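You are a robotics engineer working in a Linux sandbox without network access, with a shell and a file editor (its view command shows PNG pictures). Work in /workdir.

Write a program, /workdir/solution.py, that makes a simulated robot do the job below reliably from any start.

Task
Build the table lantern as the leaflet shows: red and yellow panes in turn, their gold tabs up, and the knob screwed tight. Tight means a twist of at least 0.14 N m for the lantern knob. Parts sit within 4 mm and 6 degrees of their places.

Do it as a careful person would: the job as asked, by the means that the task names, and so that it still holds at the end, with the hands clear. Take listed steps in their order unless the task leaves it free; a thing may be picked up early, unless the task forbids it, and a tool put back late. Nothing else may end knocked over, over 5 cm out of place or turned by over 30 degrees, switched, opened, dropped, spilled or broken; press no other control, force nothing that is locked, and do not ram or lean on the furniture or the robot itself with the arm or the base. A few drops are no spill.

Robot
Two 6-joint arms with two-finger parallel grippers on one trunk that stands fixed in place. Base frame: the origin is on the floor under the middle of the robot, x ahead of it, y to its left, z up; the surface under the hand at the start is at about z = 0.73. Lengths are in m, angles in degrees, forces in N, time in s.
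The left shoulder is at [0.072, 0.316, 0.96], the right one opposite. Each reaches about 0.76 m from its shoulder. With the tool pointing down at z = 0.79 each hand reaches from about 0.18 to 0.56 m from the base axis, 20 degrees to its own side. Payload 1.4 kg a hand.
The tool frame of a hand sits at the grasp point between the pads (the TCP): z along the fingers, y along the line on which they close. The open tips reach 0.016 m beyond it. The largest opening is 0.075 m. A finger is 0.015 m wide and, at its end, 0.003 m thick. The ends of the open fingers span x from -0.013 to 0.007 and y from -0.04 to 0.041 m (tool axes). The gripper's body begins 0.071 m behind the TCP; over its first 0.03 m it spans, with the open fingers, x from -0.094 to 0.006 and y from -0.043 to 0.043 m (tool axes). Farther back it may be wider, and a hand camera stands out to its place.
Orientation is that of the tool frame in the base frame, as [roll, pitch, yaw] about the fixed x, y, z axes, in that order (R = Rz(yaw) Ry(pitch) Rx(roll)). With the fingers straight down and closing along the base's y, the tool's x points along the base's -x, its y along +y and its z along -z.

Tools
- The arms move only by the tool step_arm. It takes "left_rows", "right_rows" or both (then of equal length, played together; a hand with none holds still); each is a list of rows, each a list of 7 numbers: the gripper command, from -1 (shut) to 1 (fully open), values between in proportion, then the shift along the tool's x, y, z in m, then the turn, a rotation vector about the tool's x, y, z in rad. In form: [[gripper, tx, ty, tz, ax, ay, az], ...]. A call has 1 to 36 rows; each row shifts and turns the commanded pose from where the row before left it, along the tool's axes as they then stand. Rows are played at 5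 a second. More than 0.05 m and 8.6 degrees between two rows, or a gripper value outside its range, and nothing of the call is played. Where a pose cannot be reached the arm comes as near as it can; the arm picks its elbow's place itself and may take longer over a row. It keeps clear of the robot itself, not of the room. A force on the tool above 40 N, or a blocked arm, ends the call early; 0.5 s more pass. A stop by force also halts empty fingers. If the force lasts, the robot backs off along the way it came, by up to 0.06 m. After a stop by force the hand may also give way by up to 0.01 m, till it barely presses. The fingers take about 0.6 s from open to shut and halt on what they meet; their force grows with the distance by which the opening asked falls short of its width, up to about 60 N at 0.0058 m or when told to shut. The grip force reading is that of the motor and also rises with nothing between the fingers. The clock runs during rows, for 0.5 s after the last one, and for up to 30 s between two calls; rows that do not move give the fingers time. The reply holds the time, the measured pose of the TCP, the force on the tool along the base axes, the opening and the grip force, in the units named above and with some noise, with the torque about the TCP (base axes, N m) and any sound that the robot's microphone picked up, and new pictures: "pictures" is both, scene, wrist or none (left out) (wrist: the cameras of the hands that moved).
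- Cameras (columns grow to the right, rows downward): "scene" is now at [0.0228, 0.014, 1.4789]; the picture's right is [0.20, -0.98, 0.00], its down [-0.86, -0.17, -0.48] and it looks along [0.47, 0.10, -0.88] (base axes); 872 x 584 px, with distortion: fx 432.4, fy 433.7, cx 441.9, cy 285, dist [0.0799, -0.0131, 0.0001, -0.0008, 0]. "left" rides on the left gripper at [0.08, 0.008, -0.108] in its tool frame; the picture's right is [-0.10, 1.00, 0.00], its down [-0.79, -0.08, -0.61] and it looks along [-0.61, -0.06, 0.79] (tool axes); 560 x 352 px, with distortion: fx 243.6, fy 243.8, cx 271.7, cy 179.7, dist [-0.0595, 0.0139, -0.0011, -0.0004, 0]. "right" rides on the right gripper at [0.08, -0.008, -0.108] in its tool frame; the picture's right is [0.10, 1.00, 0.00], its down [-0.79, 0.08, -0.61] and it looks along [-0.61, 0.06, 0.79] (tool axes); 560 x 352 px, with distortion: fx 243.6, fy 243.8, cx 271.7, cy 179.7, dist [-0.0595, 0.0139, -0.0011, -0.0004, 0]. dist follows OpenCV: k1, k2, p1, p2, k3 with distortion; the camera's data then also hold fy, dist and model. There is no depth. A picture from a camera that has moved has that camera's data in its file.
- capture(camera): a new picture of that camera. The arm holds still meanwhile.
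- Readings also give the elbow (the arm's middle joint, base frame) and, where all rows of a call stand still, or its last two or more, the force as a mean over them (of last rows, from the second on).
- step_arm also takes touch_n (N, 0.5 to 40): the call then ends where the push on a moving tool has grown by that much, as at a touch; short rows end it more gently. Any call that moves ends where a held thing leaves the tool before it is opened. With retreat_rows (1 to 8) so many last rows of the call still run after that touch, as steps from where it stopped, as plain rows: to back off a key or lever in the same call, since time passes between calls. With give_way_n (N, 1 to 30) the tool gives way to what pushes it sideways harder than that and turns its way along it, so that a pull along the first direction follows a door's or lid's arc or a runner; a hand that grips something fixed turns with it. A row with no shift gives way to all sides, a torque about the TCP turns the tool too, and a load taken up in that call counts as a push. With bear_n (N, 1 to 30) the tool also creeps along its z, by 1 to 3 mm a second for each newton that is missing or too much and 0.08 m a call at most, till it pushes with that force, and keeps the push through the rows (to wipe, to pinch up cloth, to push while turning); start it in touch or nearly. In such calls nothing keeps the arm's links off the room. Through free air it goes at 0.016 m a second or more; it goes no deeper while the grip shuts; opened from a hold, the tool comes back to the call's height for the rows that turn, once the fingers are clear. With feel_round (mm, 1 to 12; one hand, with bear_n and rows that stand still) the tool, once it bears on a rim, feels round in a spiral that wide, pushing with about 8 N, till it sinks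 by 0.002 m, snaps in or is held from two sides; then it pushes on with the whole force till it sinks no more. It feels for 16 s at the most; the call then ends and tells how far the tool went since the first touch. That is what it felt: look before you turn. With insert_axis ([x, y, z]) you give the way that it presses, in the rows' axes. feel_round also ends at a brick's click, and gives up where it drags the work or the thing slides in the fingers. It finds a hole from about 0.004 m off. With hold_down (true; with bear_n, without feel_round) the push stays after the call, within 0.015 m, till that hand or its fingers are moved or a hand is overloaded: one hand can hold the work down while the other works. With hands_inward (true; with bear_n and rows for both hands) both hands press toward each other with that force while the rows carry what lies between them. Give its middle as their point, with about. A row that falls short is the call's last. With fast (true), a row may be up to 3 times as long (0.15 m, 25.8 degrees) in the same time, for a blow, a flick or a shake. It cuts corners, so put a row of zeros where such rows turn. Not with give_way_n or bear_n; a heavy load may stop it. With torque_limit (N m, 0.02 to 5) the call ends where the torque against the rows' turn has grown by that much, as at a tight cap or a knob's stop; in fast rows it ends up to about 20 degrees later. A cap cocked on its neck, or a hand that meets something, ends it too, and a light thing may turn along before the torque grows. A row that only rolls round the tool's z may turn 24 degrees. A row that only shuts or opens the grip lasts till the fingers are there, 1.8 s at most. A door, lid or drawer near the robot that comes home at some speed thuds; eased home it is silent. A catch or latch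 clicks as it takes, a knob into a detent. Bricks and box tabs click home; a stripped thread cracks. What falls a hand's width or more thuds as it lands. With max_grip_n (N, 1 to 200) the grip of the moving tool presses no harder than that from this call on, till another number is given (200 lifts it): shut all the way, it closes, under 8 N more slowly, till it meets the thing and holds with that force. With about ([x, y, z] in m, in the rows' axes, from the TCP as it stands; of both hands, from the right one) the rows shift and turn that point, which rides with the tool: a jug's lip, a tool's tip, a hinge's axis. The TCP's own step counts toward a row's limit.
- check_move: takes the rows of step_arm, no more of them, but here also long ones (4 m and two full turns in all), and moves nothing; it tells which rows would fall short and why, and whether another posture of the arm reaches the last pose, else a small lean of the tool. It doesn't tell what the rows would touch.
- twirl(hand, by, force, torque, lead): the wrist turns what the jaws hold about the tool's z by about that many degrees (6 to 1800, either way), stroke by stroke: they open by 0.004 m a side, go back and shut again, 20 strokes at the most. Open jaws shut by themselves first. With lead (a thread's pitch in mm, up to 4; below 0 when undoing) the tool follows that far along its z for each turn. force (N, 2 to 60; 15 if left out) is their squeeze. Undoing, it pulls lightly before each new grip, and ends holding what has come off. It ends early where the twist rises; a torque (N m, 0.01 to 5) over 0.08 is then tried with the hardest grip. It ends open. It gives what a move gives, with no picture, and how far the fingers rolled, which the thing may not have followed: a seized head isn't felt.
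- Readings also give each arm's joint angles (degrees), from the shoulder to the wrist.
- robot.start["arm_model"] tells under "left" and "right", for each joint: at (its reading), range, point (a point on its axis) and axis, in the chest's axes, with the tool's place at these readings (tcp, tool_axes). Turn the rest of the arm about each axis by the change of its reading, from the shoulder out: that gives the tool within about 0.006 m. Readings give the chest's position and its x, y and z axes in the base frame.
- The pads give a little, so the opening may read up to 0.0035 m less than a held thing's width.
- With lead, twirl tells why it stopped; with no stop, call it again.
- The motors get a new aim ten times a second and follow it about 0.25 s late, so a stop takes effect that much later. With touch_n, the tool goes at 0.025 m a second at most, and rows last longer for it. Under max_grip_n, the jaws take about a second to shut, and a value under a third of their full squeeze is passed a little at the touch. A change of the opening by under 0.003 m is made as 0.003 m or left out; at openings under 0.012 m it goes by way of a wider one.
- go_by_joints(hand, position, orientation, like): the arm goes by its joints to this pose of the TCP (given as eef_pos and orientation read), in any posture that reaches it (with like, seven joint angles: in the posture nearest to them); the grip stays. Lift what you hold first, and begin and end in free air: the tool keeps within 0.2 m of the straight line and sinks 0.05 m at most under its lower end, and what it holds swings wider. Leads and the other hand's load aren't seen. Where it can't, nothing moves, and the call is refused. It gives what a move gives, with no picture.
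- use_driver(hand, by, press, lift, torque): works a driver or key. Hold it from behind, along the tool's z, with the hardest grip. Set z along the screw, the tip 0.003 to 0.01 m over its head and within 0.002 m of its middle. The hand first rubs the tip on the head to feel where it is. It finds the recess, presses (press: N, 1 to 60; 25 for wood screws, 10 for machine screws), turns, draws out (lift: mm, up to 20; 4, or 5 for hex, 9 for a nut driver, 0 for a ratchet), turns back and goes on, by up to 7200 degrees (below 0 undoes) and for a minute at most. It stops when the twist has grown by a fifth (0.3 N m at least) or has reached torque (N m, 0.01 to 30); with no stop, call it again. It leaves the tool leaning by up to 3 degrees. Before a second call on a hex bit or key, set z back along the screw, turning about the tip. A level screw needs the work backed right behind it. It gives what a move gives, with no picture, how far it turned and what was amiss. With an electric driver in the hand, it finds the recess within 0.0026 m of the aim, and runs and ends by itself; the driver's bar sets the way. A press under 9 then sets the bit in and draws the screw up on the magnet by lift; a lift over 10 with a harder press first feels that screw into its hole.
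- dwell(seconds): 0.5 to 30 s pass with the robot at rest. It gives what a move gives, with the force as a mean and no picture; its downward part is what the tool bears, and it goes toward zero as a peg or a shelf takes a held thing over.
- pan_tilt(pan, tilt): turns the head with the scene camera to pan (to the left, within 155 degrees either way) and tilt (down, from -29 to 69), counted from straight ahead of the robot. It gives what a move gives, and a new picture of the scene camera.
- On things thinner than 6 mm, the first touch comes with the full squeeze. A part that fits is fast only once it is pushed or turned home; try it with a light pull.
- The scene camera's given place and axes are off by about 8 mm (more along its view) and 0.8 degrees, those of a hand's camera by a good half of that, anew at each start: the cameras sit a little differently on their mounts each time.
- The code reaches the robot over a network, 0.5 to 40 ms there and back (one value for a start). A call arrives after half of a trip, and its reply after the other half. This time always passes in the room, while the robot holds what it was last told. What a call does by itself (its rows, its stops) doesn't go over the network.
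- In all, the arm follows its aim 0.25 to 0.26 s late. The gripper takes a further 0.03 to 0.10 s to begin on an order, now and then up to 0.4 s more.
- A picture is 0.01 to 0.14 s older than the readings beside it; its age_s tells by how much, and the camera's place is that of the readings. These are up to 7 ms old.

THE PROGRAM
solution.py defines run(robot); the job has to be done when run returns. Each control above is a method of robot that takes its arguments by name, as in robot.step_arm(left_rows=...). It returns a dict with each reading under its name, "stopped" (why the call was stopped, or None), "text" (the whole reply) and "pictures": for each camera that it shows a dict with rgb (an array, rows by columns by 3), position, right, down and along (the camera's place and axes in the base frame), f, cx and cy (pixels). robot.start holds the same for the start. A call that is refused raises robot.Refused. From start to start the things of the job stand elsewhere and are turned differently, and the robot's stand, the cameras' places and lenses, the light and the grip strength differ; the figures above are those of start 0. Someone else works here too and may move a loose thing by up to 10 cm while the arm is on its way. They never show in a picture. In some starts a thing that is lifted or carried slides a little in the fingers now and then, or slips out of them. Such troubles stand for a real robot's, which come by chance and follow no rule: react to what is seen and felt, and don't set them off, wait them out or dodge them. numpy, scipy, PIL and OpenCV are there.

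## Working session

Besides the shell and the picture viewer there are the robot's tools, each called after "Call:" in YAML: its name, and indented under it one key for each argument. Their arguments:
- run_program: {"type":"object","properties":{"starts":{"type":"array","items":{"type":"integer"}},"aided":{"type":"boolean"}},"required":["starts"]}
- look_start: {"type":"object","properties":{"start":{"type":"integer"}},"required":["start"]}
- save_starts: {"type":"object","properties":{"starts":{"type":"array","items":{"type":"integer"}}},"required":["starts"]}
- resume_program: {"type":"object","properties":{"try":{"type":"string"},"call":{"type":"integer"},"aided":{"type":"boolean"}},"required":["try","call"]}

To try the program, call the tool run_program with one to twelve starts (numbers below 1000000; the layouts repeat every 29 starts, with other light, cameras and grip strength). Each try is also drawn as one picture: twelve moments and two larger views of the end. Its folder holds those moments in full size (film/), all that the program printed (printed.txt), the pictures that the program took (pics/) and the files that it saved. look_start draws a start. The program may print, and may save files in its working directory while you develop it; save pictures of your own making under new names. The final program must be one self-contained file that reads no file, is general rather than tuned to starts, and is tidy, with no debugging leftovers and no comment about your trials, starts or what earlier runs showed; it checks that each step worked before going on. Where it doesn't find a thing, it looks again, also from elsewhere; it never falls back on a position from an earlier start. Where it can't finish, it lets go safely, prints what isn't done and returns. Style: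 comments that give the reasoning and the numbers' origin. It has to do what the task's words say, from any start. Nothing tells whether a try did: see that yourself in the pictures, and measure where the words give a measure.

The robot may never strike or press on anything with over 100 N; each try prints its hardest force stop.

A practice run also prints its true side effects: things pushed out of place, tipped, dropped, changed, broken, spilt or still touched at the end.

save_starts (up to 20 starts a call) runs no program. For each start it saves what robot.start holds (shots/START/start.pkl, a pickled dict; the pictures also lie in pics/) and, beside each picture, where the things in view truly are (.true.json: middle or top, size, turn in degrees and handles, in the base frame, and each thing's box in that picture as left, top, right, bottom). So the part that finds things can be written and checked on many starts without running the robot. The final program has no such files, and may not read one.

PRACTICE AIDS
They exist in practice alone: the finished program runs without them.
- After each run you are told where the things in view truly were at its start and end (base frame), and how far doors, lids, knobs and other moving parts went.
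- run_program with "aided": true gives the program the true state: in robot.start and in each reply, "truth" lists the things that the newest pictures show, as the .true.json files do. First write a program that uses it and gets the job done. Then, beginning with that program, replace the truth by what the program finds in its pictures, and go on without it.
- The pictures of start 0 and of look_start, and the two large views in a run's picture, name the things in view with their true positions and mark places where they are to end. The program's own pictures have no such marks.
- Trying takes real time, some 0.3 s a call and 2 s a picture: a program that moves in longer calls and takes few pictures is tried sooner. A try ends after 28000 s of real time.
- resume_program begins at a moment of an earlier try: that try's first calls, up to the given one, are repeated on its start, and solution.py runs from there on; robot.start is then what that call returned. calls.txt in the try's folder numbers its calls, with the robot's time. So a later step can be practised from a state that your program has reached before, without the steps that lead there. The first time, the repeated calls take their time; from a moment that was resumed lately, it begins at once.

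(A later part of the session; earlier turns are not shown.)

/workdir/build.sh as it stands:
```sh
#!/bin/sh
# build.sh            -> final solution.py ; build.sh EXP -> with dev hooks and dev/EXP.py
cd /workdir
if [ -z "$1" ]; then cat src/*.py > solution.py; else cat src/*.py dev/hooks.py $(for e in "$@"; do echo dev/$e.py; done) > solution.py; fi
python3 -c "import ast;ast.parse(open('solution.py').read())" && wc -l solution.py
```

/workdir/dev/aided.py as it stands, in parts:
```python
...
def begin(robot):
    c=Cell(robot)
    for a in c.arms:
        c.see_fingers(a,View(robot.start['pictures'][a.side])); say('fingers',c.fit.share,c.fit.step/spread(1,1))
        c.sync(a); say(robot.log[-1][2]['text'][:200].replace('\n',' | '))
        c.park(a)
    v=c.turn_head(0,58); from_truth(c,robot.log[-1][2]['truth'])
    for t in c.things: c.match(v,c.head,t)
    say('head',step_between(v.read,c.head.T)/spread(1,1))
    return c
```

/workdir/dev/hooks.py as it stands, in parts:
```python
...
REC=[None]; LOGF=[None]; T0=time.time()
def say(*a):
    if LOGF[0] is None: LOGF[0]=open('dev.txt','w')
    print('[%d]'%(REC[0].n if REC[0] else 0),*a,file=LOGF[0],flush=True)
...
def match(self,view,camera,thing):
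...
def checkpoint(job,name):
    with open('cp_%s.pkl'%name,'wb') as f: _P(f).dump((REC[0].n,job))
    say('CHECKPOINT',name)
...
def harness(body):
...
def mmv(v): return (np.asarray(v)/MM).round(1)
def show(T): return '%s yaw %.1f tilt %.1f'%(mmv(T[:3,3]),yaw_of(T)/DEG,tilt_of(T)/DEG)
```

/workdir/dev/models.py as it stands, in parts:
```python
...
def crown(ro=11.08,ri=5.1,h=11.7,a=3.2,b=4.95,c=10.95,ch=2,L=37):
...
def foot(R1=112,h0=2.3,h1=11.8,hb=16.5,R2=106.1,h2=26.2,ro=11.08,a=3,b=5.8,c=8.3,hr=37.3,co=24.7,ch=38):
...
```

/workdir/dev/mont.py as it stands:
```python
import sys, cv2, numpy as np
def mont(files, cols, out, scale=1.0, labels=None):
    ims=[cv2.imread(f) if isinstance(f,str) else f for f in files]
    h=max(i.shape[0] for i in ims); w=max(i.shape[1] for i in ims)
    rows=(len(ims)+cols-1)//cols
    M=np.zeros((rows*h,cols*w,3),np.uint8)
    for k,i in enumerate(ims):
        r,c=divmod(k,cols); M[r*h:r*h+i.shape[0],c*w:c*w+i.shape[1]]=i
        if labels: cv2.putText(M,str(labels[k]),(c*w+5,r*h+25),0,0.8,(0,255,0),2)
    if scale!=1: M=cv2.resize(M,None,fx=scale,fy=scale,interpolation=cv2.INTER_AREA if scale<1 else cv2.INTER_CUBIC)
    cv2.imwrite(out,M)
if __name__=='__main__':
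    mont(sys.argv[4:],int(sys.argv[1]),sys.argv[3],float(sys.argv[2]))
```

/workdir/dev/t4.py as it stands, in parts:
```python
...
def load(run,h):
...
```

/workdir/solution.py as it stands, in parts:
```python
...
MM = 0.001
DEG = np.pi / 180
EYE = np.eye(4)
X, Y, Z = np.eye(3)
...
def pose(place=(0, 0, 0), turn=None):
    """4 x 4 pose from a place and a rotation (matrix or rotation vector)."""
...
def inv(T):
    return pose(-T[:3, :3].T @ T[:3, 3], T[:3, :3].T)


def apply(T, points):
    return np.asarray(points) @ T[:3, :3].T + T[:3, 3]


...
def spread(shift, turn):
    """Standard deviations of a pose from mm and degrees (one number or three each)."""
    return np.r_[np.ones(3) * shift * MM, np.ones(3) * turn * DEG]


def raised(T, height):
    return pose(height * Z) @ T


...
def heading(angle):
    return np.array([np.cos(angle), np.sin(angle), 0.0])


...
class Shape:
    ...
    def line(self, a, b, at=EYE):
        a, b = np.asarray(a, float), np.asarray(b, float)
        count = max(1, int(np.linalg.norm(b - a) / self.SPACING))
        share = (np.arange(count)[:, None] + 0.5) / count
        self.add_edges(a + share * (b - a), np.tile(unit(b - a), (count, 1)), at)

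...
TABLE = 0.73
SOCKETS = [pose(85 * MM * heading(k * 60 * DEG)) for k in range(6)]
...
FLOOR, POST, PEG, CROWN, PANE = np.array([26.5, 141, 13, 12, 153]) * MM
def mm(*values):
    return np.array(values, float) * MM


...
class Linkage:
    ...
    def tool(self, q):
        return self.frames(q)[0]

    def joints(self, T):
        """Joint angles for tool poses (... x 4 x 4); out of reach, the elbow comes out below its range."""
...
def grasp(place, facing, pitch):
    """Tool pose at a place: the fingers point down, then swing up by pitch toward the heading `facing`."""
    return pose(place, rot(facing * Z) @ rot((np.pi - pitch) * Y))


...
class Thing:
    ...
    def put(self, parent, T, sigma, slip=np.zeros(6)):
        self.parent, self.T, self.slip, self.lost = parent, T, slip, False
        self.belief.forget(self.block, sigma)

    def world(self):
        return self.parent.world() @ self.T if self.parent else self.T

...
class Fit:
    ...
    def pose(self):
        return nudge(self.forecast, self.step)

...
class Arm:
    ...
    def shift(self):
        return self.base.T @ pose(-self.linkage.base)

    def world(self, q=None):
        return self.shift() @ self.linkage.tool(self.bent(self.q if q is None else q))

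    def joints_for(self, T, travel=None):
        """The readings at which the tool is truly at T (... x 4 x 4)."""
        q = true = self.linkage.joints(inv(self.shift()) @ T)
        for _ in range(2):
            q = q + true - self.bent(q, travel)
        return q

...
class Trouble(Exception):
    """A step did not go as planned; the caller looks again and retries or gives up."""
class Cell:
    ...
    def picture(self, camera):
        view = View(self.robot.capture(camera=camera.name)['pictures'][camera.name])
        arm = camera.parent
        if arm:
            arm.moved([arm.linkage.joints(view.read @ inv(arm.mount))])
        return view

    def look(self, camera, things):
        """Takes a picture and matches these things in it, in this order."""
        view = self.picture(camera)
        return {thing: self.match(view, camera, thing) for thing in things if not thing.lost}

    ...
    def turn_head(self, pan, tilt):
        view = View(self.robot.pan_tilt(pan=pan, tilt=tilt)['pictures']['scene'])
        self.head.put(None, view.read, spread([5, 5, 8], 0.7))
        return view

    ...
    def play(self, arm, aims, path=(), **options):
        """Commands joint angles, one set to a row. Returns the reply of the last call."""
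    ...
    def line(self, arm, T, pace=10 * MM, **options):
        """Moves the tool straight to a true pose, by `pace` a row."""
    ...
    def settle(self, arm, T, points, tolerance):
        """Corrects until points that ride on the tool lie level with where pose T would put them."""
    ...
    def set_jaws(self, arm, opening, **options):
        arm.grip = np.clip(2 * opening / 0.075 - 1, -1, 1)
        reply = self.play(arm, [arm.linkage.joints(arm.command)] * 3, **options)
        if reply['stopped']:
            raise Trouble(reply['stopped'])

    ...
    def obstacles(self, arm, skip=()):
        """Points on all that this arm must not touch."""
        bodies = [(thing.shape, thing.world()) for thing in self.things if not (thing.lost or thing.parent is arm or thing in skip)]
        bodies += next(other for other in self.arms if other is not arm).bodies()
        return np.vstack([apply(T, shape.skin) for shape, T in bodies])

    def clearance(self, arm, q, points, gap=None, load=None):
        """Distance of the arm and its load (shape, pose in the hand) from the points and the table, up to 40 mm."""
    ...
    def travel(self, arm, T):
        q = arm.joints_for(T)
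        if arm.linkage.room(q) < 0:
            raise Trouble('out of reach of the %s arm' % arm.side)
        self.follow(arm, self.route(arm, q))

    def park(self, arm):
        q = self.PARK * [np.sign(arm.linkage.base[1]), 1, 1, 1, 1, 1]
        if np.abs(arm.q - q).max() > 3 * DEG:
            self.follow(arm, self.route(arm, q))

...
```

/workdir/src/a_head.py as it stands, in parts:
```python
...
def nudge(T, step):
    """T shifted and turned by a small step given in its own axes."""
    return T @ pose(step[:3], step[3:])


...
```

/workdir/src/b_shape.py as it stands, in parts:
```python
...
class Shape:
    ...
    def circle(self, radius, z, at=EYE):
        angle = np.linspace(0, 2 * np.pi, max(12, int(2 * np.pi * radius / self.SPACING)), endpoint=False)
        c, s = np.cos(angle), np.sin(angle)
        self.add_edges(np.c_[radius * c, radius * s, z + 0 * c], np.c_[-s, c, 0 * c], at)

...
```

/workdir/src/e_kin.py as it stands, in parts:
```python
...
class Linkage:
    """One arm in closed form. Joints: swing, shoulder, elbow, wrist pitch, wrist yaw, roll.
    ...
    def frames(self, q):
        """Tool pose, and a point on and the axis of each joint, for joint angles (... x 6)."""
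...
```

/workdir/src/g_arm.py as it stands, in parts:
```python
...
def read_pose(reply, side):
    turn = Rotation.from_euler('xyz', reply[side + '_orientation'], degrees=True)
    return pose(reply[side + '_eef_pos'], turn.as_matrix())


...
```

```bash
cd /workdir
cat > src/i_hands.py <<'EOF'


# ---------------------------------------------------------------- taking and setting down

PAD = pose(mm(0, 0, 8))     # the middle of the pads' ends, where they touch first


def grasps(place, facings, pitches, at=EYE):
    """Tool poses, in a part's frame, that have the pads at a place; angles in degrees."""
    return np.array([at @ grasp(place, f * DEG, p * DEG) @ inv(PAD) for p in pitches for f in facings])


def spins(count):
    return np.array([pose(turn=2 * np.pi * k / count * Z) for k in range(count)])


class Hands(Cell):

    def reach(self, arm, tools, heights):
        """The least room to the joints' limits at tool poses raised by each of the heights."""
        rooms = [arm.linkage.room(arm.linkage.joints(inv(arm.shift()) @ raised(tools, h)) - arm.errors[0]) for h in heights]
        return np.min(rooms, axis=0)

    def room_for_hand(self, arm, T, heights, gap, points):
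        return min(self.clearance(arm, arm.joints_for(raised(T, h)), points, gap) for h in heights)

    def choose(self, arm, thing, holds, opening, rise, goals, drop, cost=0, margin=5 * MM):
        """The hold and the goal that leave the joints most room and the hand clear at both ends."""
        takes, puts = thing.world() @ holds, goals[:, None] @ holds
        room = np.minimum(self.reach(arm, takes, (0, rise)), self.reach(arm, puts, (0, drop / 2, drop)))
        merit = np.where(room > 2 * DEG, np.minimum(room, 15 * DEG) + 0.1 * room - cost, -np.inf)
        points, blocked = self.obstacles(arm, [thing]), {}
        for flat in np.argsort(-merit, axis=None)[:1500]:
            goal, hold = np.unravel_index(flat, merit.shape)
            if merit[goal, hold] == -np.inf:
                break
            if hold not in blocked:
                blocked[hold] = self.room_for_hand(arm, takes[hold], (0, rise / 2, rise), opening, points) < margin
            if not blocked[hold] and self.room_for_hand(arm, puts[goal, hold], (0, drop / 2), opening, points) >= margin:
                return holds[hold], goals[goal], merit[goal, hold]
        raise Trouble('no way to handle the %s with the %s arm' % (thing.name, arm.side))

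    def take(self, arm, thing, hold, width, opening, squeeze, rise, marks):
        self.travel(arm, raised(thing.world() @ hold, 0.06))
        self.set_jaws(arm, opening)
        if not self.look(arm.camera, marks + [thing])[thing]:
            raise Trouble('the %s is not where it was' % thing.name)
        self.line(arm, raised(thing.world() @ hold, 0.025))
        self.look(arm.camera, marks + [thing])
        self.line(arm, thing.world() @ hold, 5 * MM)
        self.settle(arm, thing.world() @ hold, PAD[None, :3, 3], 1.2 * MM)
        T = inv(arm.world()) @ thing.world()
        T[1, 3] -= apply(T @ hold, PAD[:3, 3])[1]
        self.set_jaws(arm, 0, max_grip_n=squeeze)
        if abs(arm.gap - width + 1.5 * MM) > 4 * MM:
            raise Trouble('the fingers closed to %.1f mm on the %s' % (arm.gap / MM, thing.name))
        thing.put(arm, T, spread(1.2, 1.2), spread(4, 5))
        self.line(arm, raised(arm.world(), rise), 4 * MM)
EOF
cat > dev/e2.py <<'EOF'
def state(a): return 'gap %.1f grip %s F %s tq %s cmd-q %s'%(a.gap/MM,REC[0].log[-1][2].get(a.side+'_grasp_force'),a.force,REC[0].log[-1][2].get(a.side+'_wrist_torque'),(a.linkage.joints(a.command)-a.q)/DEG)
def inhand(c,a,t,marks):
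    c.look(a.camera,marks+[t]); c.look(c.head,marks+[t]); say('inhand',t.name,show(t.world()))
def body(robot):
    c=begin(robot); L,R=c.arms
    f=c.foot.world()[:3,3]
    for a in c.arms:
        h=np.arctan2(*(f-a.linkage.base)[1::-1])
        for dz,dh,p in [(0.24,0,40),(0.2,25,35)]:
            c.travel(a,grasp(f+dz*Z-0.04*heading(h),h+dh*DEG,p*DEG)); c.look(a.camera,c.things[:6])
        if a is R:
            cr=c.crown.world()[:3,3]; T=grasp(cr+[0,0,0.03],np.arctan2(*(cr-a.linkage.base)[1::-1]),15*DEG); c.travel(a,raised(T,0.1)); c.look(a.camera,c.things[:4]); c.set_jaws(a,0); c.line(a,T)
            for z in (-10,-15,-20,-30,-40,-50):
                q=a.joints_for(raised(T,z*MM)); q0=a.linkage.joints(a.command); r=c.play(a,list(np.linspace(q0,q,4)[1:])+[q]*3)
                say('press',z,mmv(a.world()[:3,3]-cr),state(a),'q',a.q/DEG)
                if r['stopped']: break
            c.line(a,raised(T,0.1)); c.set_jaws(a,0.075)
        c.park(a)
    c.turn_head(-55,35); v=c.turn_head(0,58)
    for t in c.things[:4]: c.match(v,c.head,t)
    # foot
    goal=pose([0.36,0.05,TABLE],(-92+20)*DEG*Z)
    hold,goal,m=c.choose(L,c.foot,grasps(mm(0,0,37),range(0,360,15),(10,20)),0.062,0.02,goal[None],0.02,margin=0.003)
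    c.take(L,c.foot,hold,0.0494,0.062,60,0.02,[c.crown]); say(state(L)); inhand(c,L,c.foot,[c.crown])
    c.line(L,raised(goal,0.02)@inv(c.foot.T)); inhand(c,L,c.foot,[c.crown]); say(state(L))
    c.line(L,raised(goal,-0.004)@inv(c.foot.T),3*MM); say(state(L),show(c.foot.world()))
    c.set_jaws(L,0.062); c.foot.put(None,goal,spread([3,3,.15],[.05,.05,2])); c.line(L,raised(L.world(),0.08)); c.look(L.camera,[c.crown,c.foot]); say('foot',show(c.foot.world()))
    c.park(L)
    checkpoint(c,'foot')
    # candle
    a=L
    hold,goal,m=c.choose(a,c.candle,grasps(mm(0,0,55),range(0,360,15),(15,25,35)),0.055,0.05,c.foot.world()@pose(FLOOR*Z)@spins(24),0.03)
    c.take(a,c.candle,hold,0.038,0.055,20,0.05,[c.foot]); say(state(a)); inhand(c,a,c.candle,[c.foot])
    rel=inv(c.foot.world())@goal; tool=lambda t,h: raised(c.foot.world()@rel,h)@inv(t.T)
    c.travel(a,tool(c.candle,0.04)); c.line(a,tool(c.candle,0.018)); inhand(c,a,c.candle,[c.foot])
    say('settle',c.settle(a,tool(c.candle,0.016),c.candle.T[None,:3,3],0.8*MM))
    c.line(a,tool(c.candle,-0.004),2*MM); say('down',show(inv(c.foot.world())@c.candle.world()),state(a))
    c.set_jaws(a,0.055); c.candle.put(c.foot,rel,spread([.7,.7,3],[1,1,0])); c.line(a,raised(a.world(),0.06)); c.look(a.camera,[c.foot,c.candle]); say('candle',show(c.candle.T))
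    checkpoint(c,'candle')
    for k in range(2):
        post=min([p for p in c.posts if p.parent is c.stand],key=lambda p:np.linalg.norm(p.world()[:2,3]-a.linkage.base[:2]))
        free=[S for S in SOCKETS if all(p.parent is not c.foot or np.linalg.norm(p.T[:2,3]-S[:2,3])>0.02 for p in c.posts)]
        S=max(free,key=lambda S:np.linalg.norm((c.foot.world()@S)[:2,3]-a.linkage.base[:2]))
        hold,goal,m=c.choose(a,post,grasps(mm(0,0,110),range(0,360,15),(20,25,30)),0.032,0.04,c.foot.world()@S@pose(0.027*Z)@spins(24),0.04)
        c.take(a,post,hold,0.016,0.032,40,0.04,[c.foot,c.stand]); say(state(a)); inhand(c,a,post,[c.foot])
        rel=inv(c.foot.world())@goal
        c.travel(a,tool(post,0.04)); c.line(a,tool(post,0.02)); inhand(c,a,post,[c.foot])
        say('settle',c.settle(a,tool(post,0.017),post.T[None,:3,3],0.8*MM))
        for z in (0.005,-0.003,-0.01):
            c.line(a,tool(post,z),2*MM); say('down',z,show(inv(c.foot.world()@rel)@post.world()),state(a))
        c.picture(a.camera)
        if k==0:
            for z in (0.005,0.012,-0.005):
                c.line(a,tool(post,z),2*MM); say('pull',z,show(inv(c.foot.world()@rel)@post.world()),state(a))
        c.set_jaws(a,0.032); post.put(c.foot,rel,spread([.7,.7,3],[2,2,0])); c.line(a,raised(a.world(),0.06)); c.look(a.camera,[c.foot,post]);c.look(c.head,[c.foot,post]); say('post',show(inv(rel)@post.T))
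        checkpoint(c,'post%d'%k)
run=harness(body)
EOF
sed -i 's/c=Cell(robot)/c=Hands(robot)/' dev/aided.py; ./build.sh aided e2
```

```text
1212 solution.py
```

Call:
run_program:
  starts: [27]
  aided: true

```text
start 27: the program ran to its end; ended at 246 s after 133 calls; force stops 0; side effects: none; picture: runs/007_start27/film.png
truly, at the start (base frame, m): lantern foot middle [0.399, 0.136, 0.75], turned -92.0 degrees; battery candle middle [0.544, 0.077, 0.777], turned 3.0 degrees; lantern post middle [0.305, 0.367, 0.82], turned -163.0 degrees; lantern post middle [0.358, 0.383, 0.82], turned -163.0 degrees; lantern post middle [0.41, 0.4, 0.82], turned -163.0 degrees; lantern post middle [0.321, 0.315, 0.82], turned -163.0 degrees; lantern post middle [0.374, 0.332, 0.82], turned -163.0 degrees; lantern post middle [0.426, 0.348, 0.82], turned -163.0 degrees; fish pane middle [0.336, 0.507, 0.82], turned -94.0 degrees; blossom pane middle [0.384, 0.504, 0.82], turned -94.0 degrees; fish pane middle [0.483, 0.497, 0.82], turned -94.0 degrees; blossom pane middle [0.436, 0.5, 0.82], turned -94.0 degrees; fish pane middle [0.533, 0.494, 0.82], turned -94.0 degrees; blossom pane middle [0.583, 0.491, 0.82], turned -94.0 degrees; crown frame middle [0.34, -0.144, 0.736], turned -71.0 degrees; lantern roof middle [0.583, -0.159, 0.779], turned -6.0 degrees
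truly, at the end (base frame, m): lantern foot middle [0.345, 0.067, 0.75], turned -71.0 degrees; battery candle middle [0.362, 0.061, 0.815], turned -86.0 degrees; lantern post middle [0.521, 0.007, 0.738], turned -114.0 degrees; lantern post middle [0.358, 0.383, 0.82], turned -163.0 degrees; lantern post middle [0.41, 0.4, 0.82], turned -163.0 degrees; lantern post middle [0.461, -0.055, 0.749], turned 58.0 degrees; lantern post middle [0.374, 0.332, 0.82], turned -163.0 degrees; lantern post middle [0.426, 0.348, 0.82], turned -163.0 degrees; blossom pane middle [0.583, 0.491, 0.82], turned -94.0 degrees; crown frame middle [0.34, -0.144, 0.736], turned -71.0 degrees; lantern roof middle [0.583, -0.159, 0.779], turned -6.0 degrees; lantern knob middle [0.321, -0.304, 0.744], turned -151.0 degrees; lantern leaflet middle [0.7, 0.176, 0.863], turned -87.0 degrees; post holder middle [0.366, 0.357, 0.746], turned -73.0 degrees
```

```bash
cd /workdir && d=$(ls -d runs/*/ | tail -1); echo $d; tail -n +24 $d/dev.txt | grep -v "see .* \(roof\|rack\|stand\|crown\)" | cut -c1-210
```

```text
runs/007_start27/
[7]    see left foot True share 0.79 len 803 step [10.8 -5.   1.7 -0.9 -2.6  2.4] sd [17.6 19.6 10.7  2.5  2.3  2.4]
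[7]    see left candle True share 0.80 len 196 step [-0.   0.8 -0.2 -0.   0.1  0. ] sd [1.  0.9 0.6 0.1 0.2 0.2]
[9]    see left foot True share 0.72 len 1601 step [-0.2 -0.1 -0.3 -0.1  0.1  0. ] sd [1.6 1.7 1.2 0.3 0.3 0.3]
[9]    see left candle True share 0.77 len 182 step [-0.1 -0.4 -0.   0.  -0.   0. ] sd [0.7 0.5 0.4 0.1 0.1 0.2]
[13]    see right foot True share 0.69 len 1007 step [-15.5  -3.9   9.2  -0.2   1.9   0.5] sd [19.  19.2 12.4  2.4  2.4  2.4]
[13]    see right candle True share 0.84 len 184 step [-0.8  0.4 -0.9  0.2  0.1  0. ] sd [1.3 1.3 1.3 0.4 0.4 0.4]
[15]    see right foot True share 0.76 len 1371 step [-1.1 -1.2 -0.7 -0.1  0.1  0.1] sd [1.6 1.7 1.3 0.3 0.3 0.3]
[15]    see right candle True share 0.76 len 72 step [-0.1 -0.6 -0.3  0.   0.1 -0.1] sd [0.8 0.7 0.6 0.2 0.2 0.2]
[17]    see right foot True share 0.71 len 1419 step [-0.1  0.6 -0.6  0.1 -0.   0. ] sd [1.8 3.3 2.8 0.3 0.3 0.3]
[17]    see right candle True share 0.66 len 174 step [ 0.5 -0.4  0.3  0.  -0.1 -0. ] sd [0.6 0.6 0.5 0.1 0.1 0.2]
[20] press -10 [ 1.6  1.1 25.2] gap 0.0 grip 36.5 F [ 0.3 -1.   2.3] tq [0.01, 0.05, 0.03] cmd-q [ 0.02  0.87  0.35 -0.9   0.12 -0.12] q [ 29.94  25.54 129.94   5.87  -1.51   1.46]
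[21] press -15 [ 2.1  1.4 18.7] gap 0.0 grip 36.2 F [ 0.  -0.5  2.9] tq [-0.03, 0.06, 0.01] cmd-q [ 0.05  0.53  0.41 -0.62  0.12 -0.14] q [ 29.95  26.86 130.04   4.45  -1.51   1.47]
[22] press -20 [ 3.2  2.1 16.8] gap 0.0 grip 36.2 F [1.3 0.4 4.9] tq [-0.08, 0.12, 0.02] cmd-q [ 0.    1.08  0.62 -1.17  0.1  -0.18] q [ 30.    27.3  129.98   3.87  -1.48   1.52]
[23] press -30 [ 3.1  1.9 15.5] gap 0.0 grip 36.2 F [-3.4 -3.4 14.8] tq [-0.1, 0.19, 0.02] cmd-q [ 0.13  2.87  0.74 -3.08  0.1  -0.18] q [ 29.92  27.53 130.06   3.56  -1.48   1.53]
[24] press -40 [ 3.2  1.8 14.7] gap 0.0 grip 36.4 F [-7.7 -4.9 24.9] tq [-0.24, 0.19, -0.01] cmd-q [ 0.16  4.71  0.95 -5.24  0.13 -0.11] q [ 29.85  27.76 129.97   3.52  -1.5    1.47]
[25] press -50 [ 2.7  1.4 12.5] gap 0.0 grip 36.3 F [-8.5 -5.1 33.1] tq [-0.28, 0.26, 0.03] cmd-q [ 0.08  6.26  1.25 -7.59  0.02 -0.16] q [ 29.9   28.34 129.68   3.74  -1.4    1.52]
[30]    see scene foot True share 0.77 len 1808 step [16.2  0.5  7.7  0.3 -0.7 -0.3] sd [11.4 11.2  8.7  0.7  0.7  0.7]
[30]    see scene candle True share 0.96 len 121 step [ 0. -0. -0. -0. -0. -0.] sd [0.6 0.5 0.7 0.1 0.2 0.2]
[33]    see left foot True share 0.76 len 2253 step [ 0.7  0.2 -0.5 -0.1 -0.  -0.1] sd [0.9 0.8 1.  0.2 0.2 0.2]
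[35]    see left foot True share 0.76 len 2160 step [-0.2 -0.1 -0.5 -0.1 -0.   0.1] sd [0.6 0.5 0.4 0.1 0.1 0.1]
[38] gap 48.8 grip 52.3 F [-4.4  0.7 -8.5] tq [-0.09, -0.27, 0.02] cmd-q [ 0.14 -3.06 -0.99  1.01  0.59 -0.62]
[39]    see left foot True share 0.71 len 2194 step [-0.2 -0.5 -0.4  0.6 -1.1  0.1] sd [1.3 1.3 1.3 1.2 1.2 1.2]
[40]    see scene foot True share 0.70 len 1209 step [ 1.4 -0.5 -0.7  0.   0.  -0.1] sd [0.7 0.7 0.9 0.2 0.2 0.2]
[40] inhand foot [389.  140.4 732.6] yaw -92.1 tilt 1.2
[42]    see left foot True share 0.71 len 2123 step [ 1.9  1.3  0.1  2.3 -3.9  0.8] sd [0.3 0.3 0.3 0.1 0.1 0.1]
[43]    see scene foot True share 0.77 len 1120 step [ 0.5  0.1 -0.  -0.   0.  -0.1] sd [0.7 0.6 0.8 0.2 0.2 0.2]
[43] inhand foot [343.8  66.9 730.7] yaw -71.3 tilt 0.5
[43] gap 48.8 grip None F [-3.3  4.3 -7.7] tq None cmd-q [-0.37 -1.54 -2.16 -0.79 -0.09 -0.65]
[44] gap 48.8 grip 52.9 F [-6.6  5.7  4.7] tq [-0.09, -0.18, 0.1] cmd-q [-0.42  1.09 -0.96 -4.77  0.91  0.6 ] [341.1  67.8 727.9] yaw -71.7 tilt 4.9
[47]    see left foot False share 0.39 len 2256 step [ -5.  -10.2  -0.4  -0.1   0.    0.6] sd [3.2 3.2 0.6 0.1 0.1 2. ]
[47] foot [360.  50. 730.] yaw -72.0 tilt 0.0
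[48] CHECKPOINT foot
[51]    see left candle True share 0.81 len 309 step [-0.2  0.9 -1.6  0.1  0.1  0. ] sd [1.4 1.5 1.5 0.2 0.2 0.3]
[53]    see left foot False share 0.00 len 172 step [-0.1  0.  -0.   0.   0.   0. ] sd [3.2 3.2 0.7 0.2 0.2 2. ]
[53]    see left candle True share 0.65 len 348 step [ 0.6 -0.6 -0.2  0.   0.  -0. ] sd [0.7 0.7 0.7 0.2 0.2 0.2]
[56] gap 36.7 grip 19.9 F [-0.5  0.  -3.7] tq [-0.01, -0.03, 0.03] cmd-q [-0.11 -1.15 -0.6  -0.11  0.44  0.36]
[57]    see left foot False share 0.00 len 155 step [-0.3 -0.2 -0.  -0.   0.   0.1] sd [3.3 3.2 0.7 0.2 0.2 2. ]
[57]    see left candle True share 0.74 len 288 step [ 0.3 -0.1 -0.3  0.7  0.5  0. ] sd [1.3 1.3 1.3 1.2 1.2 1.2]
[58]    see scene foot False share 0.39 len 2002 step [-3.2 -9.2 -0.1 -0.  -0.   1.3] sd [3.1 3.1 0.6 0.1 0.1 2. ]
[58]    see scene candle True share 0.84 len 55 step [-1.3  0.7 -0.5 -1.5 -0.4  0.3] sd [1.  1.  1.1 0.4 0.4 1.2]
[58] inhand candle [538.5  77.2 771.8] yaw 3.3 tilt 1.0
[61]    see left foot False share 0.24 len 1737 step [-2.9 -8.8  1.3 -0.2 -0.2  4.2] sd [3.4 3.4 0.8 0.3 0.3 2. ]
[61]    see left candle True share 0.47 len 290 step [ 0.9 -0.5  0.5  1.4  0.  -2.8] sd [2.6 1.4 3.5 2.5 3.6 5.1]
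[62]    see scene foot True share 0.45 len 1587 step [-11.5   3.4  -0.1   0.    0.   -0.7] sd [3.1 3.1 0.6 0.1 0.1 2. ]
[62]    see scene candle True share 0.81 len 69 step [-1.3  2.6  0.6  8.9  0.8 -0. ] sd [1.3 1.3 1.1 0.5 0.5 4.8]
[62] inhand candle [364.   50.4 775.3] yaw -89.7 tilt 10.8
[70] settle 0.0013565113818399116
[71] down [ 2.2 -0.1 37. ] yaw -14.7 tilt 0.8 gap 36.7 grip 19.6 F [0.2 0.5 8.5] tq [0.3, 0.03, -0.03] cmd-q [ 0.09  2.57  0.87 -2.28 -0.15  0.6 ]
[74]    see left foot False share 0.23 len 1214 step [ 1.8  1.6  1.1  0.2 -0.3 -0.1] sd [1.9 1.8 0.9 0.3 0.3 0.4]
[74]    see left candle True share 0.75 len 282 step [-0.8  0.7 11.4 -0.1  0.2  0.1] sd [1.7 2.  3.1 1.1 1.  0.4]
[74] candle [-0.2  0.2 37.2] yaw -15.0 tilt 0.2
[74] CHECKPOINT candle
[77]    see left foot True share 0.48 len 1184 step [-2.2 -5.  -2.8 -0.7  0.2 -0.1] sd [2.2 2.5 2.1 0.3 0.4 0.4]
[77]    see left post True share 0.61 len 227 step [-3.6 -0.4  2.1 -0.5  0.4 -0.4] sd [1.1 1.  0.9 0.3 0.4 0.2]
[79]    see left foot True share 0.47 len 889 step [-0.4  0.2 -0.4 -0.1  0.1  0. ] sd [1.  1.  0.8 0.2 0.2 0.3]
[79]    see left post False share 0.31 len 227 step [ 0.3  0.2  0.  -0.1  0.1  0.1] sd [0.5 0.6 0.5 0.3 0.2 0.2]
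[82] gap 14.7 grip 38.0 F [ 0.4 -0.6 -2.3] tq [0.0, -0.05, -0.03] cmd-q [ 0.   -0.59 -0.49  0.37 -0.28 -0.1 ]
[83]    see left foot True share 0.54 len 974 step [ 0.2 -0.3  0.1 -0.1 -0.   0. ] sd [1.  1.3 1.  0.2 0.2 0.3]
[83]    see left post True share 0.74 len 256 step [ 1.4  0.7  1.3  0.  -0.2  0. ] sd [1.3 1.3 1.3 1.2 1.2 1.2]
[84]    see scene foot False share 0.41 len 1965 step [-0.7  0.2  0.1  0.   0.   0.1] sd [0.4 0.4 0.6 0.1 0.1 0.2]
[84]    see scene post True share 0.74 len 61 step [ 0.7 -2.4  0.2 -0.5 -0.2  0.2] sd [1.  0.9 1.3 0.7 0.3 1.2]
[84] inhand post [305.9 367.1 790.6] yaw -161.9 tilt 0.9
[88]    see left foot False share 0.17 len 600 step [ 0.3 -0.2  0.1 -0.  -0.   0. ] sd [1.3 1.3 0.8 0.2 0.2 0.3]
[88]    see left post True share 0.77 len 256 step [-0.8  1.6  0.6  1.   0.3 -4.1] sd [2.2 1.7 3.5 2.7 3.7 5.1]
[89]    see scene foot False share 0.43 len 1744 step [-0.5  0.4 -0.   0.   0.   0.1] sd [0.4 0.4 0.6 0.1 0.1 0.2]
[89]    see scene post True share 0.93 len 47 step [-0.2  0.1  0.1  0.   0.   0. ] sd [1.2 1.3 1.2 0.6 0.3 4.6]
[89] inhand post [444.   41.5 777.9] yaw -136.6 tilt 0.9
[97] settle 0.0009539105533070136
[98] down 0.005 [ 0.6 -0.   5.3] yaw 0.0 tilt 0.2 gap 14.7 grip 37.4 F [0.8 1.8 1.8] tq [0.05, 0.07, -0.07] cmd-q [-0.26  0.64  0.54 -0.76 -0.64 -0.37]
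[99] down -0.003 [ 0.6  0.4 -1.6] yaw 0.0 tilt 0.2 gap 14.7 grip 37.1 F [0.1 0.8 3.3] tq [0.09, 0.18, -0.06] cmd-q [-0.24  0.67  0.77 -1.04 -0.66 -0.35]
[100] down -0.01 [ 0.1  2.3 -2.6] yaw -0.0 tilt 0.3 gap 14.7 grip 37.3 F [ 1.1 -0.9  5.7] tq [0.11, 0.32, 0.0] cmd-q [-0.11  1.16  1.44 -1.94 -0.36  0.46]
[102] pull 0.005 [0.  1.8 2.6] yaw -0.1 tilt 0.2 gap 14.7 grip 37.8 F [ 0.7 -0.4 -2.6] tq [-0.02, -0.12, 0.05] cmd-q [-0.08 -0.94 -0.62  0.93  0.3   0.26]
[103] pull 0.012 [-0.7  1.5 10. ] yaw 0.1 tilt 0.2 gap 14.7 grip 37.9 F [-0.7 -1.1 -2.7] tq [-0.07, -0.08, -0.02] cmd-q [-0.03 -1.24  0.01  0.2  -0.32 -0.35]
[104] pull -0.005 [ 0.3  2.  -2.1] yaw 0.0 tilt 0.3 gap 14.7 grip 37.3 F [ 0.6 -0.6  4.3] tq [0.15, 0.16, 0.03] cmd-q [-0.01  0.81  0.87 -1.04  0.34 -0.31]
[107]    see left foot False share 0.08 len 200 step [ 0.7 -0.5  0.1 -0.  -0.1 -0.1] sd [1.3 1.3 0.8 0.2 0.2 0.3]
[107]    see left post False share 0.32 len 241 step [-2.  -0.4  1.6 -0.7  0.4  0.1] sd [1.5 1.4 3.1 2.  2.  0.3]
[108]    see scene foot False share 0.44 len 1801 step [-0.6  0.3  0.   0.   0.   0.1] sd [0.4 0.4 0.6 0.1 0.1 0.2]
[108]    see scene post False share 0.08 len 61 step [ 0.   0.1  0.5 -0.2 -0.  -0. ] sd [0.9 0.8 3.  2.  2.  0.2]
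[108] post [0. 0. 0.] yaw -0.0 tilt 0.0
[108] CHECKPOINT post0
[111]    see left post True share 0.67 len 222 step [ 0.2 -0.2  0.2  0.3  0.2 -0.1] sd [0.5 0.6 0.5 0.4 0.4 0.2]
[113]    see left post True share 0.67 len 230 step [-0.  -0.1  0.2  0.1  0.  -0. ] sd [0.5 0.5 0.4 0.3 0.2 0.1]
[116] gap 14.7 grip 37.1 F [ 0.3 -0.2 -3.5] tq [0.0, -0.08, 0.0] cmd-q [ 0.1  -1.02 -0.29 -0.04  0.2   0.39]
[117]    see left post True share 0.71 len 247 step [-0.9 -0.5  1.1  0.3 -0.5  0. ] sd [1.3 1.3 1.3 1.2 1.2 1.2]
[118]    see scene foot False share 0.41 len 1952 step [-0.5  0.4  0.   0.   0.   0.1] sd [0.4 0.4 0.6 0.1 0.1 0.2]
[118]    see scene post True share 0.73 len 59 step [ 0.1  0.   0.  -0.1  0.  -0. ] sd [1.2 1.1 1.2 0.6 0.5 1.2]
[118] inhand post [322.3 315.3 790. ] yaw -162.0 tilt 0.7
[122]    see left foot False share 0.22 len 597 step [-1.   2.3  0.1  0.2  0.1  0.1] sd [1.3 1.3 0.8 0.2 0.2 0.3]
[122]    see left post True share 0.61 len 250 step [ 0.1 -0.2  0.3 -0.1  0.2 -0. ] sd [0.4 0.5 0.6 0.5 0.5 1.2]
[123]    see scene foot False share 0.44 len 1481 step [-0.4  0.4 -0.1  0.   0.   0.1] sd [0.4 0.4 0.6 0.1 0.1 0.2]
[123] inhand post [384.4 -20.  778.5] yaw 77.6 tilt 0.3
[125] settle 0.0006030196069533589
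[126] down 0.005 [-0.6 -0.9  5.6] yaw -0.1 tilt 0.2 gap 14.7 grip 37.6 F [ 2.3 -1.9  1.7] tq [0.13, 0.01, -0.05] cmd-q [-0.23  0.71  0.5  -0.63  0.4   0.26]
[127] down -0.003 [-0.5 -1.1 -1.9] yaw 0.3 tilt 0.2 gap 14.7 grip 37.2 F [ 1.6 -0.9  4.2] tq [0.16, 0.17, -0.07] cmd-q [-0.24  0.64  0.77 -0.87 -0.33 -0.17]
[128] down -0.01 [-2.8 -4.8 -2.7] yaw -0.1 tilt 1.0 gap 14.7 grip 37.3 F [ 1.4 -1.   6.2] tq [0.23, 0.18, 0.02] cmd-q [-0.2   1.16  1.24 -1.07  0.41  0.32]
[132]    see left foot False share 0.06 len 197 step [-0.8  0.  -0.3 -0.   0.1  0. ] sd [1.4 1.4 0.9 0.2 0.2 0.3]
[132]    see left post False share 0.19 len 220 step [ 0.6 -0.2 -1.   0.9  3.1  0. ] sd [1.5 1.6 3.2 2.  2.  0.3]
[133]    see scene foot True share 0.46 len 1553 step [-0.5  0.4 -0.   0.   0.   0.1] sd [0.4 0.4 0.6 0.1 0.1 0.2]
[133]    see scene post False share 0.28 len 44 step [-0.3  0.1 -0.4 -0.  -1.7 -0. ] sd [0.8 0.8 3.  2.  2.  0.2]
[133] post [0. 0. 0.] yaw -0.0 tilt 0.0
[133] CHECKPOINT post1
[133] END real 229 s, cpu 26 s
```

```bash
cd /workdir && cat > dev/r6.py <<'EOF'
exec(open('/workdir/dev/lib.py').read())
def series(run,h):
    log=pickle.load(open(f'/workdir/runs/{run}/log.pkl','rb')); st=log[0][2]; L=Linkage(st,h); C=read_pose(st,h); out=[]; q0=L.joints(C)
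    for i,(name,kw,r) in enumerate(log):
        if name=='go_by_joints' and kw['hand']==h: C=pose(kw['position'],Rotation.from_euler('xyz',kw['orientation'],degrees=True).as_matrix())
        if name=='step_arm' and h+'_rows' in kw:
            qs=[L.joints(C)]
            for row in kw[h+'_rows']: C=nudge(C,np.array(row[1:])); qs.append(L.joints(C))
            T=read_pose(r,h); q=L.joints(T); _,P,A=L.frames(q); J=np.c_[np.cross(A,T[:3,3]-P),A]
            out.append(dict(i=i,cmd=np.array(qs),q0=q0,q=q,J=J,tau=J@np.r_[r[h+'_contact_force'],r[h+'_wrist_torque']],r=r))
            if r['stopped']: C=T
        if h+'_eef_pos' in r: q0=L.joints(read_pose(r,h))
    return out
if __name__=='__main__':
    for s in series('007_start27','right'):
        if 20<=s['i']<=25: print(s['i'],'tau',s['tau'].round(2),'dq',((s['q']-s['cmd'][-1])/DEG).round(2),'kp',(s['tau']/(s['q']-s['cmd'][-1])).round(0),'lever z',s['J'][:,2].round(3),'x',s['J'][:,0].round(3))
    S=series('006_start27','left')+[s for s in series('007_start27','left') if 63<=s['i']<=70 or 90<=s['i']<=97]+series('005_start28','left')[-35:-8]+series('005_start28','right')[-35:-8]
    img=np.full((800,1500,3),255,'uint8')
    for j in range(6):
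        ox,oy=250+500*(j%3),200+400*(j//3)
        for g in np.arange(-1.5,1.6,.5):
            cv2.line(img,(int(ox+g*150),oy-190),(int(ox+g*150),oy+190),(220,220,220) if g else (0,0,0)); 
            if abs(g)<1.1: cv2.line(img,(ox-240,int(oy+g*180)),(ox+240,int(oy+g*180)),(220,220,220) if g else (0,0,0))
        for s in S:
            x=(s['cmd'][-1,j]-s['q0'][j])/DEG; y=(s['q'][j]-s['q0'][j])/DEG
            if abs(x)<1.6 and np.ptp(s['cmd'][1:,j])<0.05*DEG: cv2.circle(img,(int(ox+x*150),int(oy-y*180)),3,(200,0,0) if s['i']<99 else (0,0,200),-1)
    cv2.imwrite('/workdir/view/a.png',img)
EOF
python3 dev/r6.py
```

```text
20 tau [-0.3  -0.62 -0.3   0.02  0.11 -0.06] dq [-0.02 -0.87 -0.35  0.9  -0.12  0.12] kp [712.  40.  48.   1. -53. -27.] lever z [ 0.    -0.305 -0.191 -0.035 -0.005  0.001] x [-0.167 -0.174 -0.381 -0.209  0.084 -0.021]
21 tau [-0.13 -0.77 -0.36  0.03  0.05 -0.02] dq [-0.05 -0.53 -0.41  0.62 -0.12  0.14] kp [157.  83.  50.   2. -24.  -9.] lever z [ 0.    -0.306 -0.186 -0.035 -0.005  0.001] x [-0.167 -0.18  -0.384 -0.209  0.084 -0.021]
22 tau [-0.09 -1.64 -1.36 -0.35  0.03 -0.02] dq [-0.   -1.08 -0.62  1.17 -0.1   0.18] kp [1086.   87.  126.  -17.  -18.   -7.] lever z [ 0.    -0.307 -0.186 -0.036 -0.005  0.001] x [-0.168 -0.181 -0.385 -0.209  0.084 -0.021]
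23 tau [-0.36 -3.35 -0.45  0.8   0.11 -0.05] dq [-0.13 -2.87 -0.74  3.08 -0.1   0.18] kp [161.  67.  35.  15. -63. -15.] lever z [ 0.    -0.307 -0.185 -0.036 -0.005  0.001] x [-0.168 -0.183 -0.386 -0.209  0.084 -0.021]
24 tau [-0.1  -5.42 -0.23  1.6   0.03 -0.01] dq [-0.16 -4.71 -0.95  5.24 -0.13  0.11] kp [ 35.  66.  14.  18. -16.  -4.] lever z [ 0.    -0.307 -0.184 -0.035 -0.005  0.001] x [-0.167 -0.184 -0.386 -0.209  0.084 -0.021]
25 tau [ 0.02 -7.64 -1.19  1.66 -0.05 -0.02] dq [-0.08 -6.26 -1.25  7.59 -0.02  0.16] kp [-15.  70.  55.  13. 145.  -9.] lever z [ 0.    -0.306 -0.181 -0.033 -0.005  0.001] x [-0.167 -0.186 -0.387 -0.209  0.084 -0.021]
```

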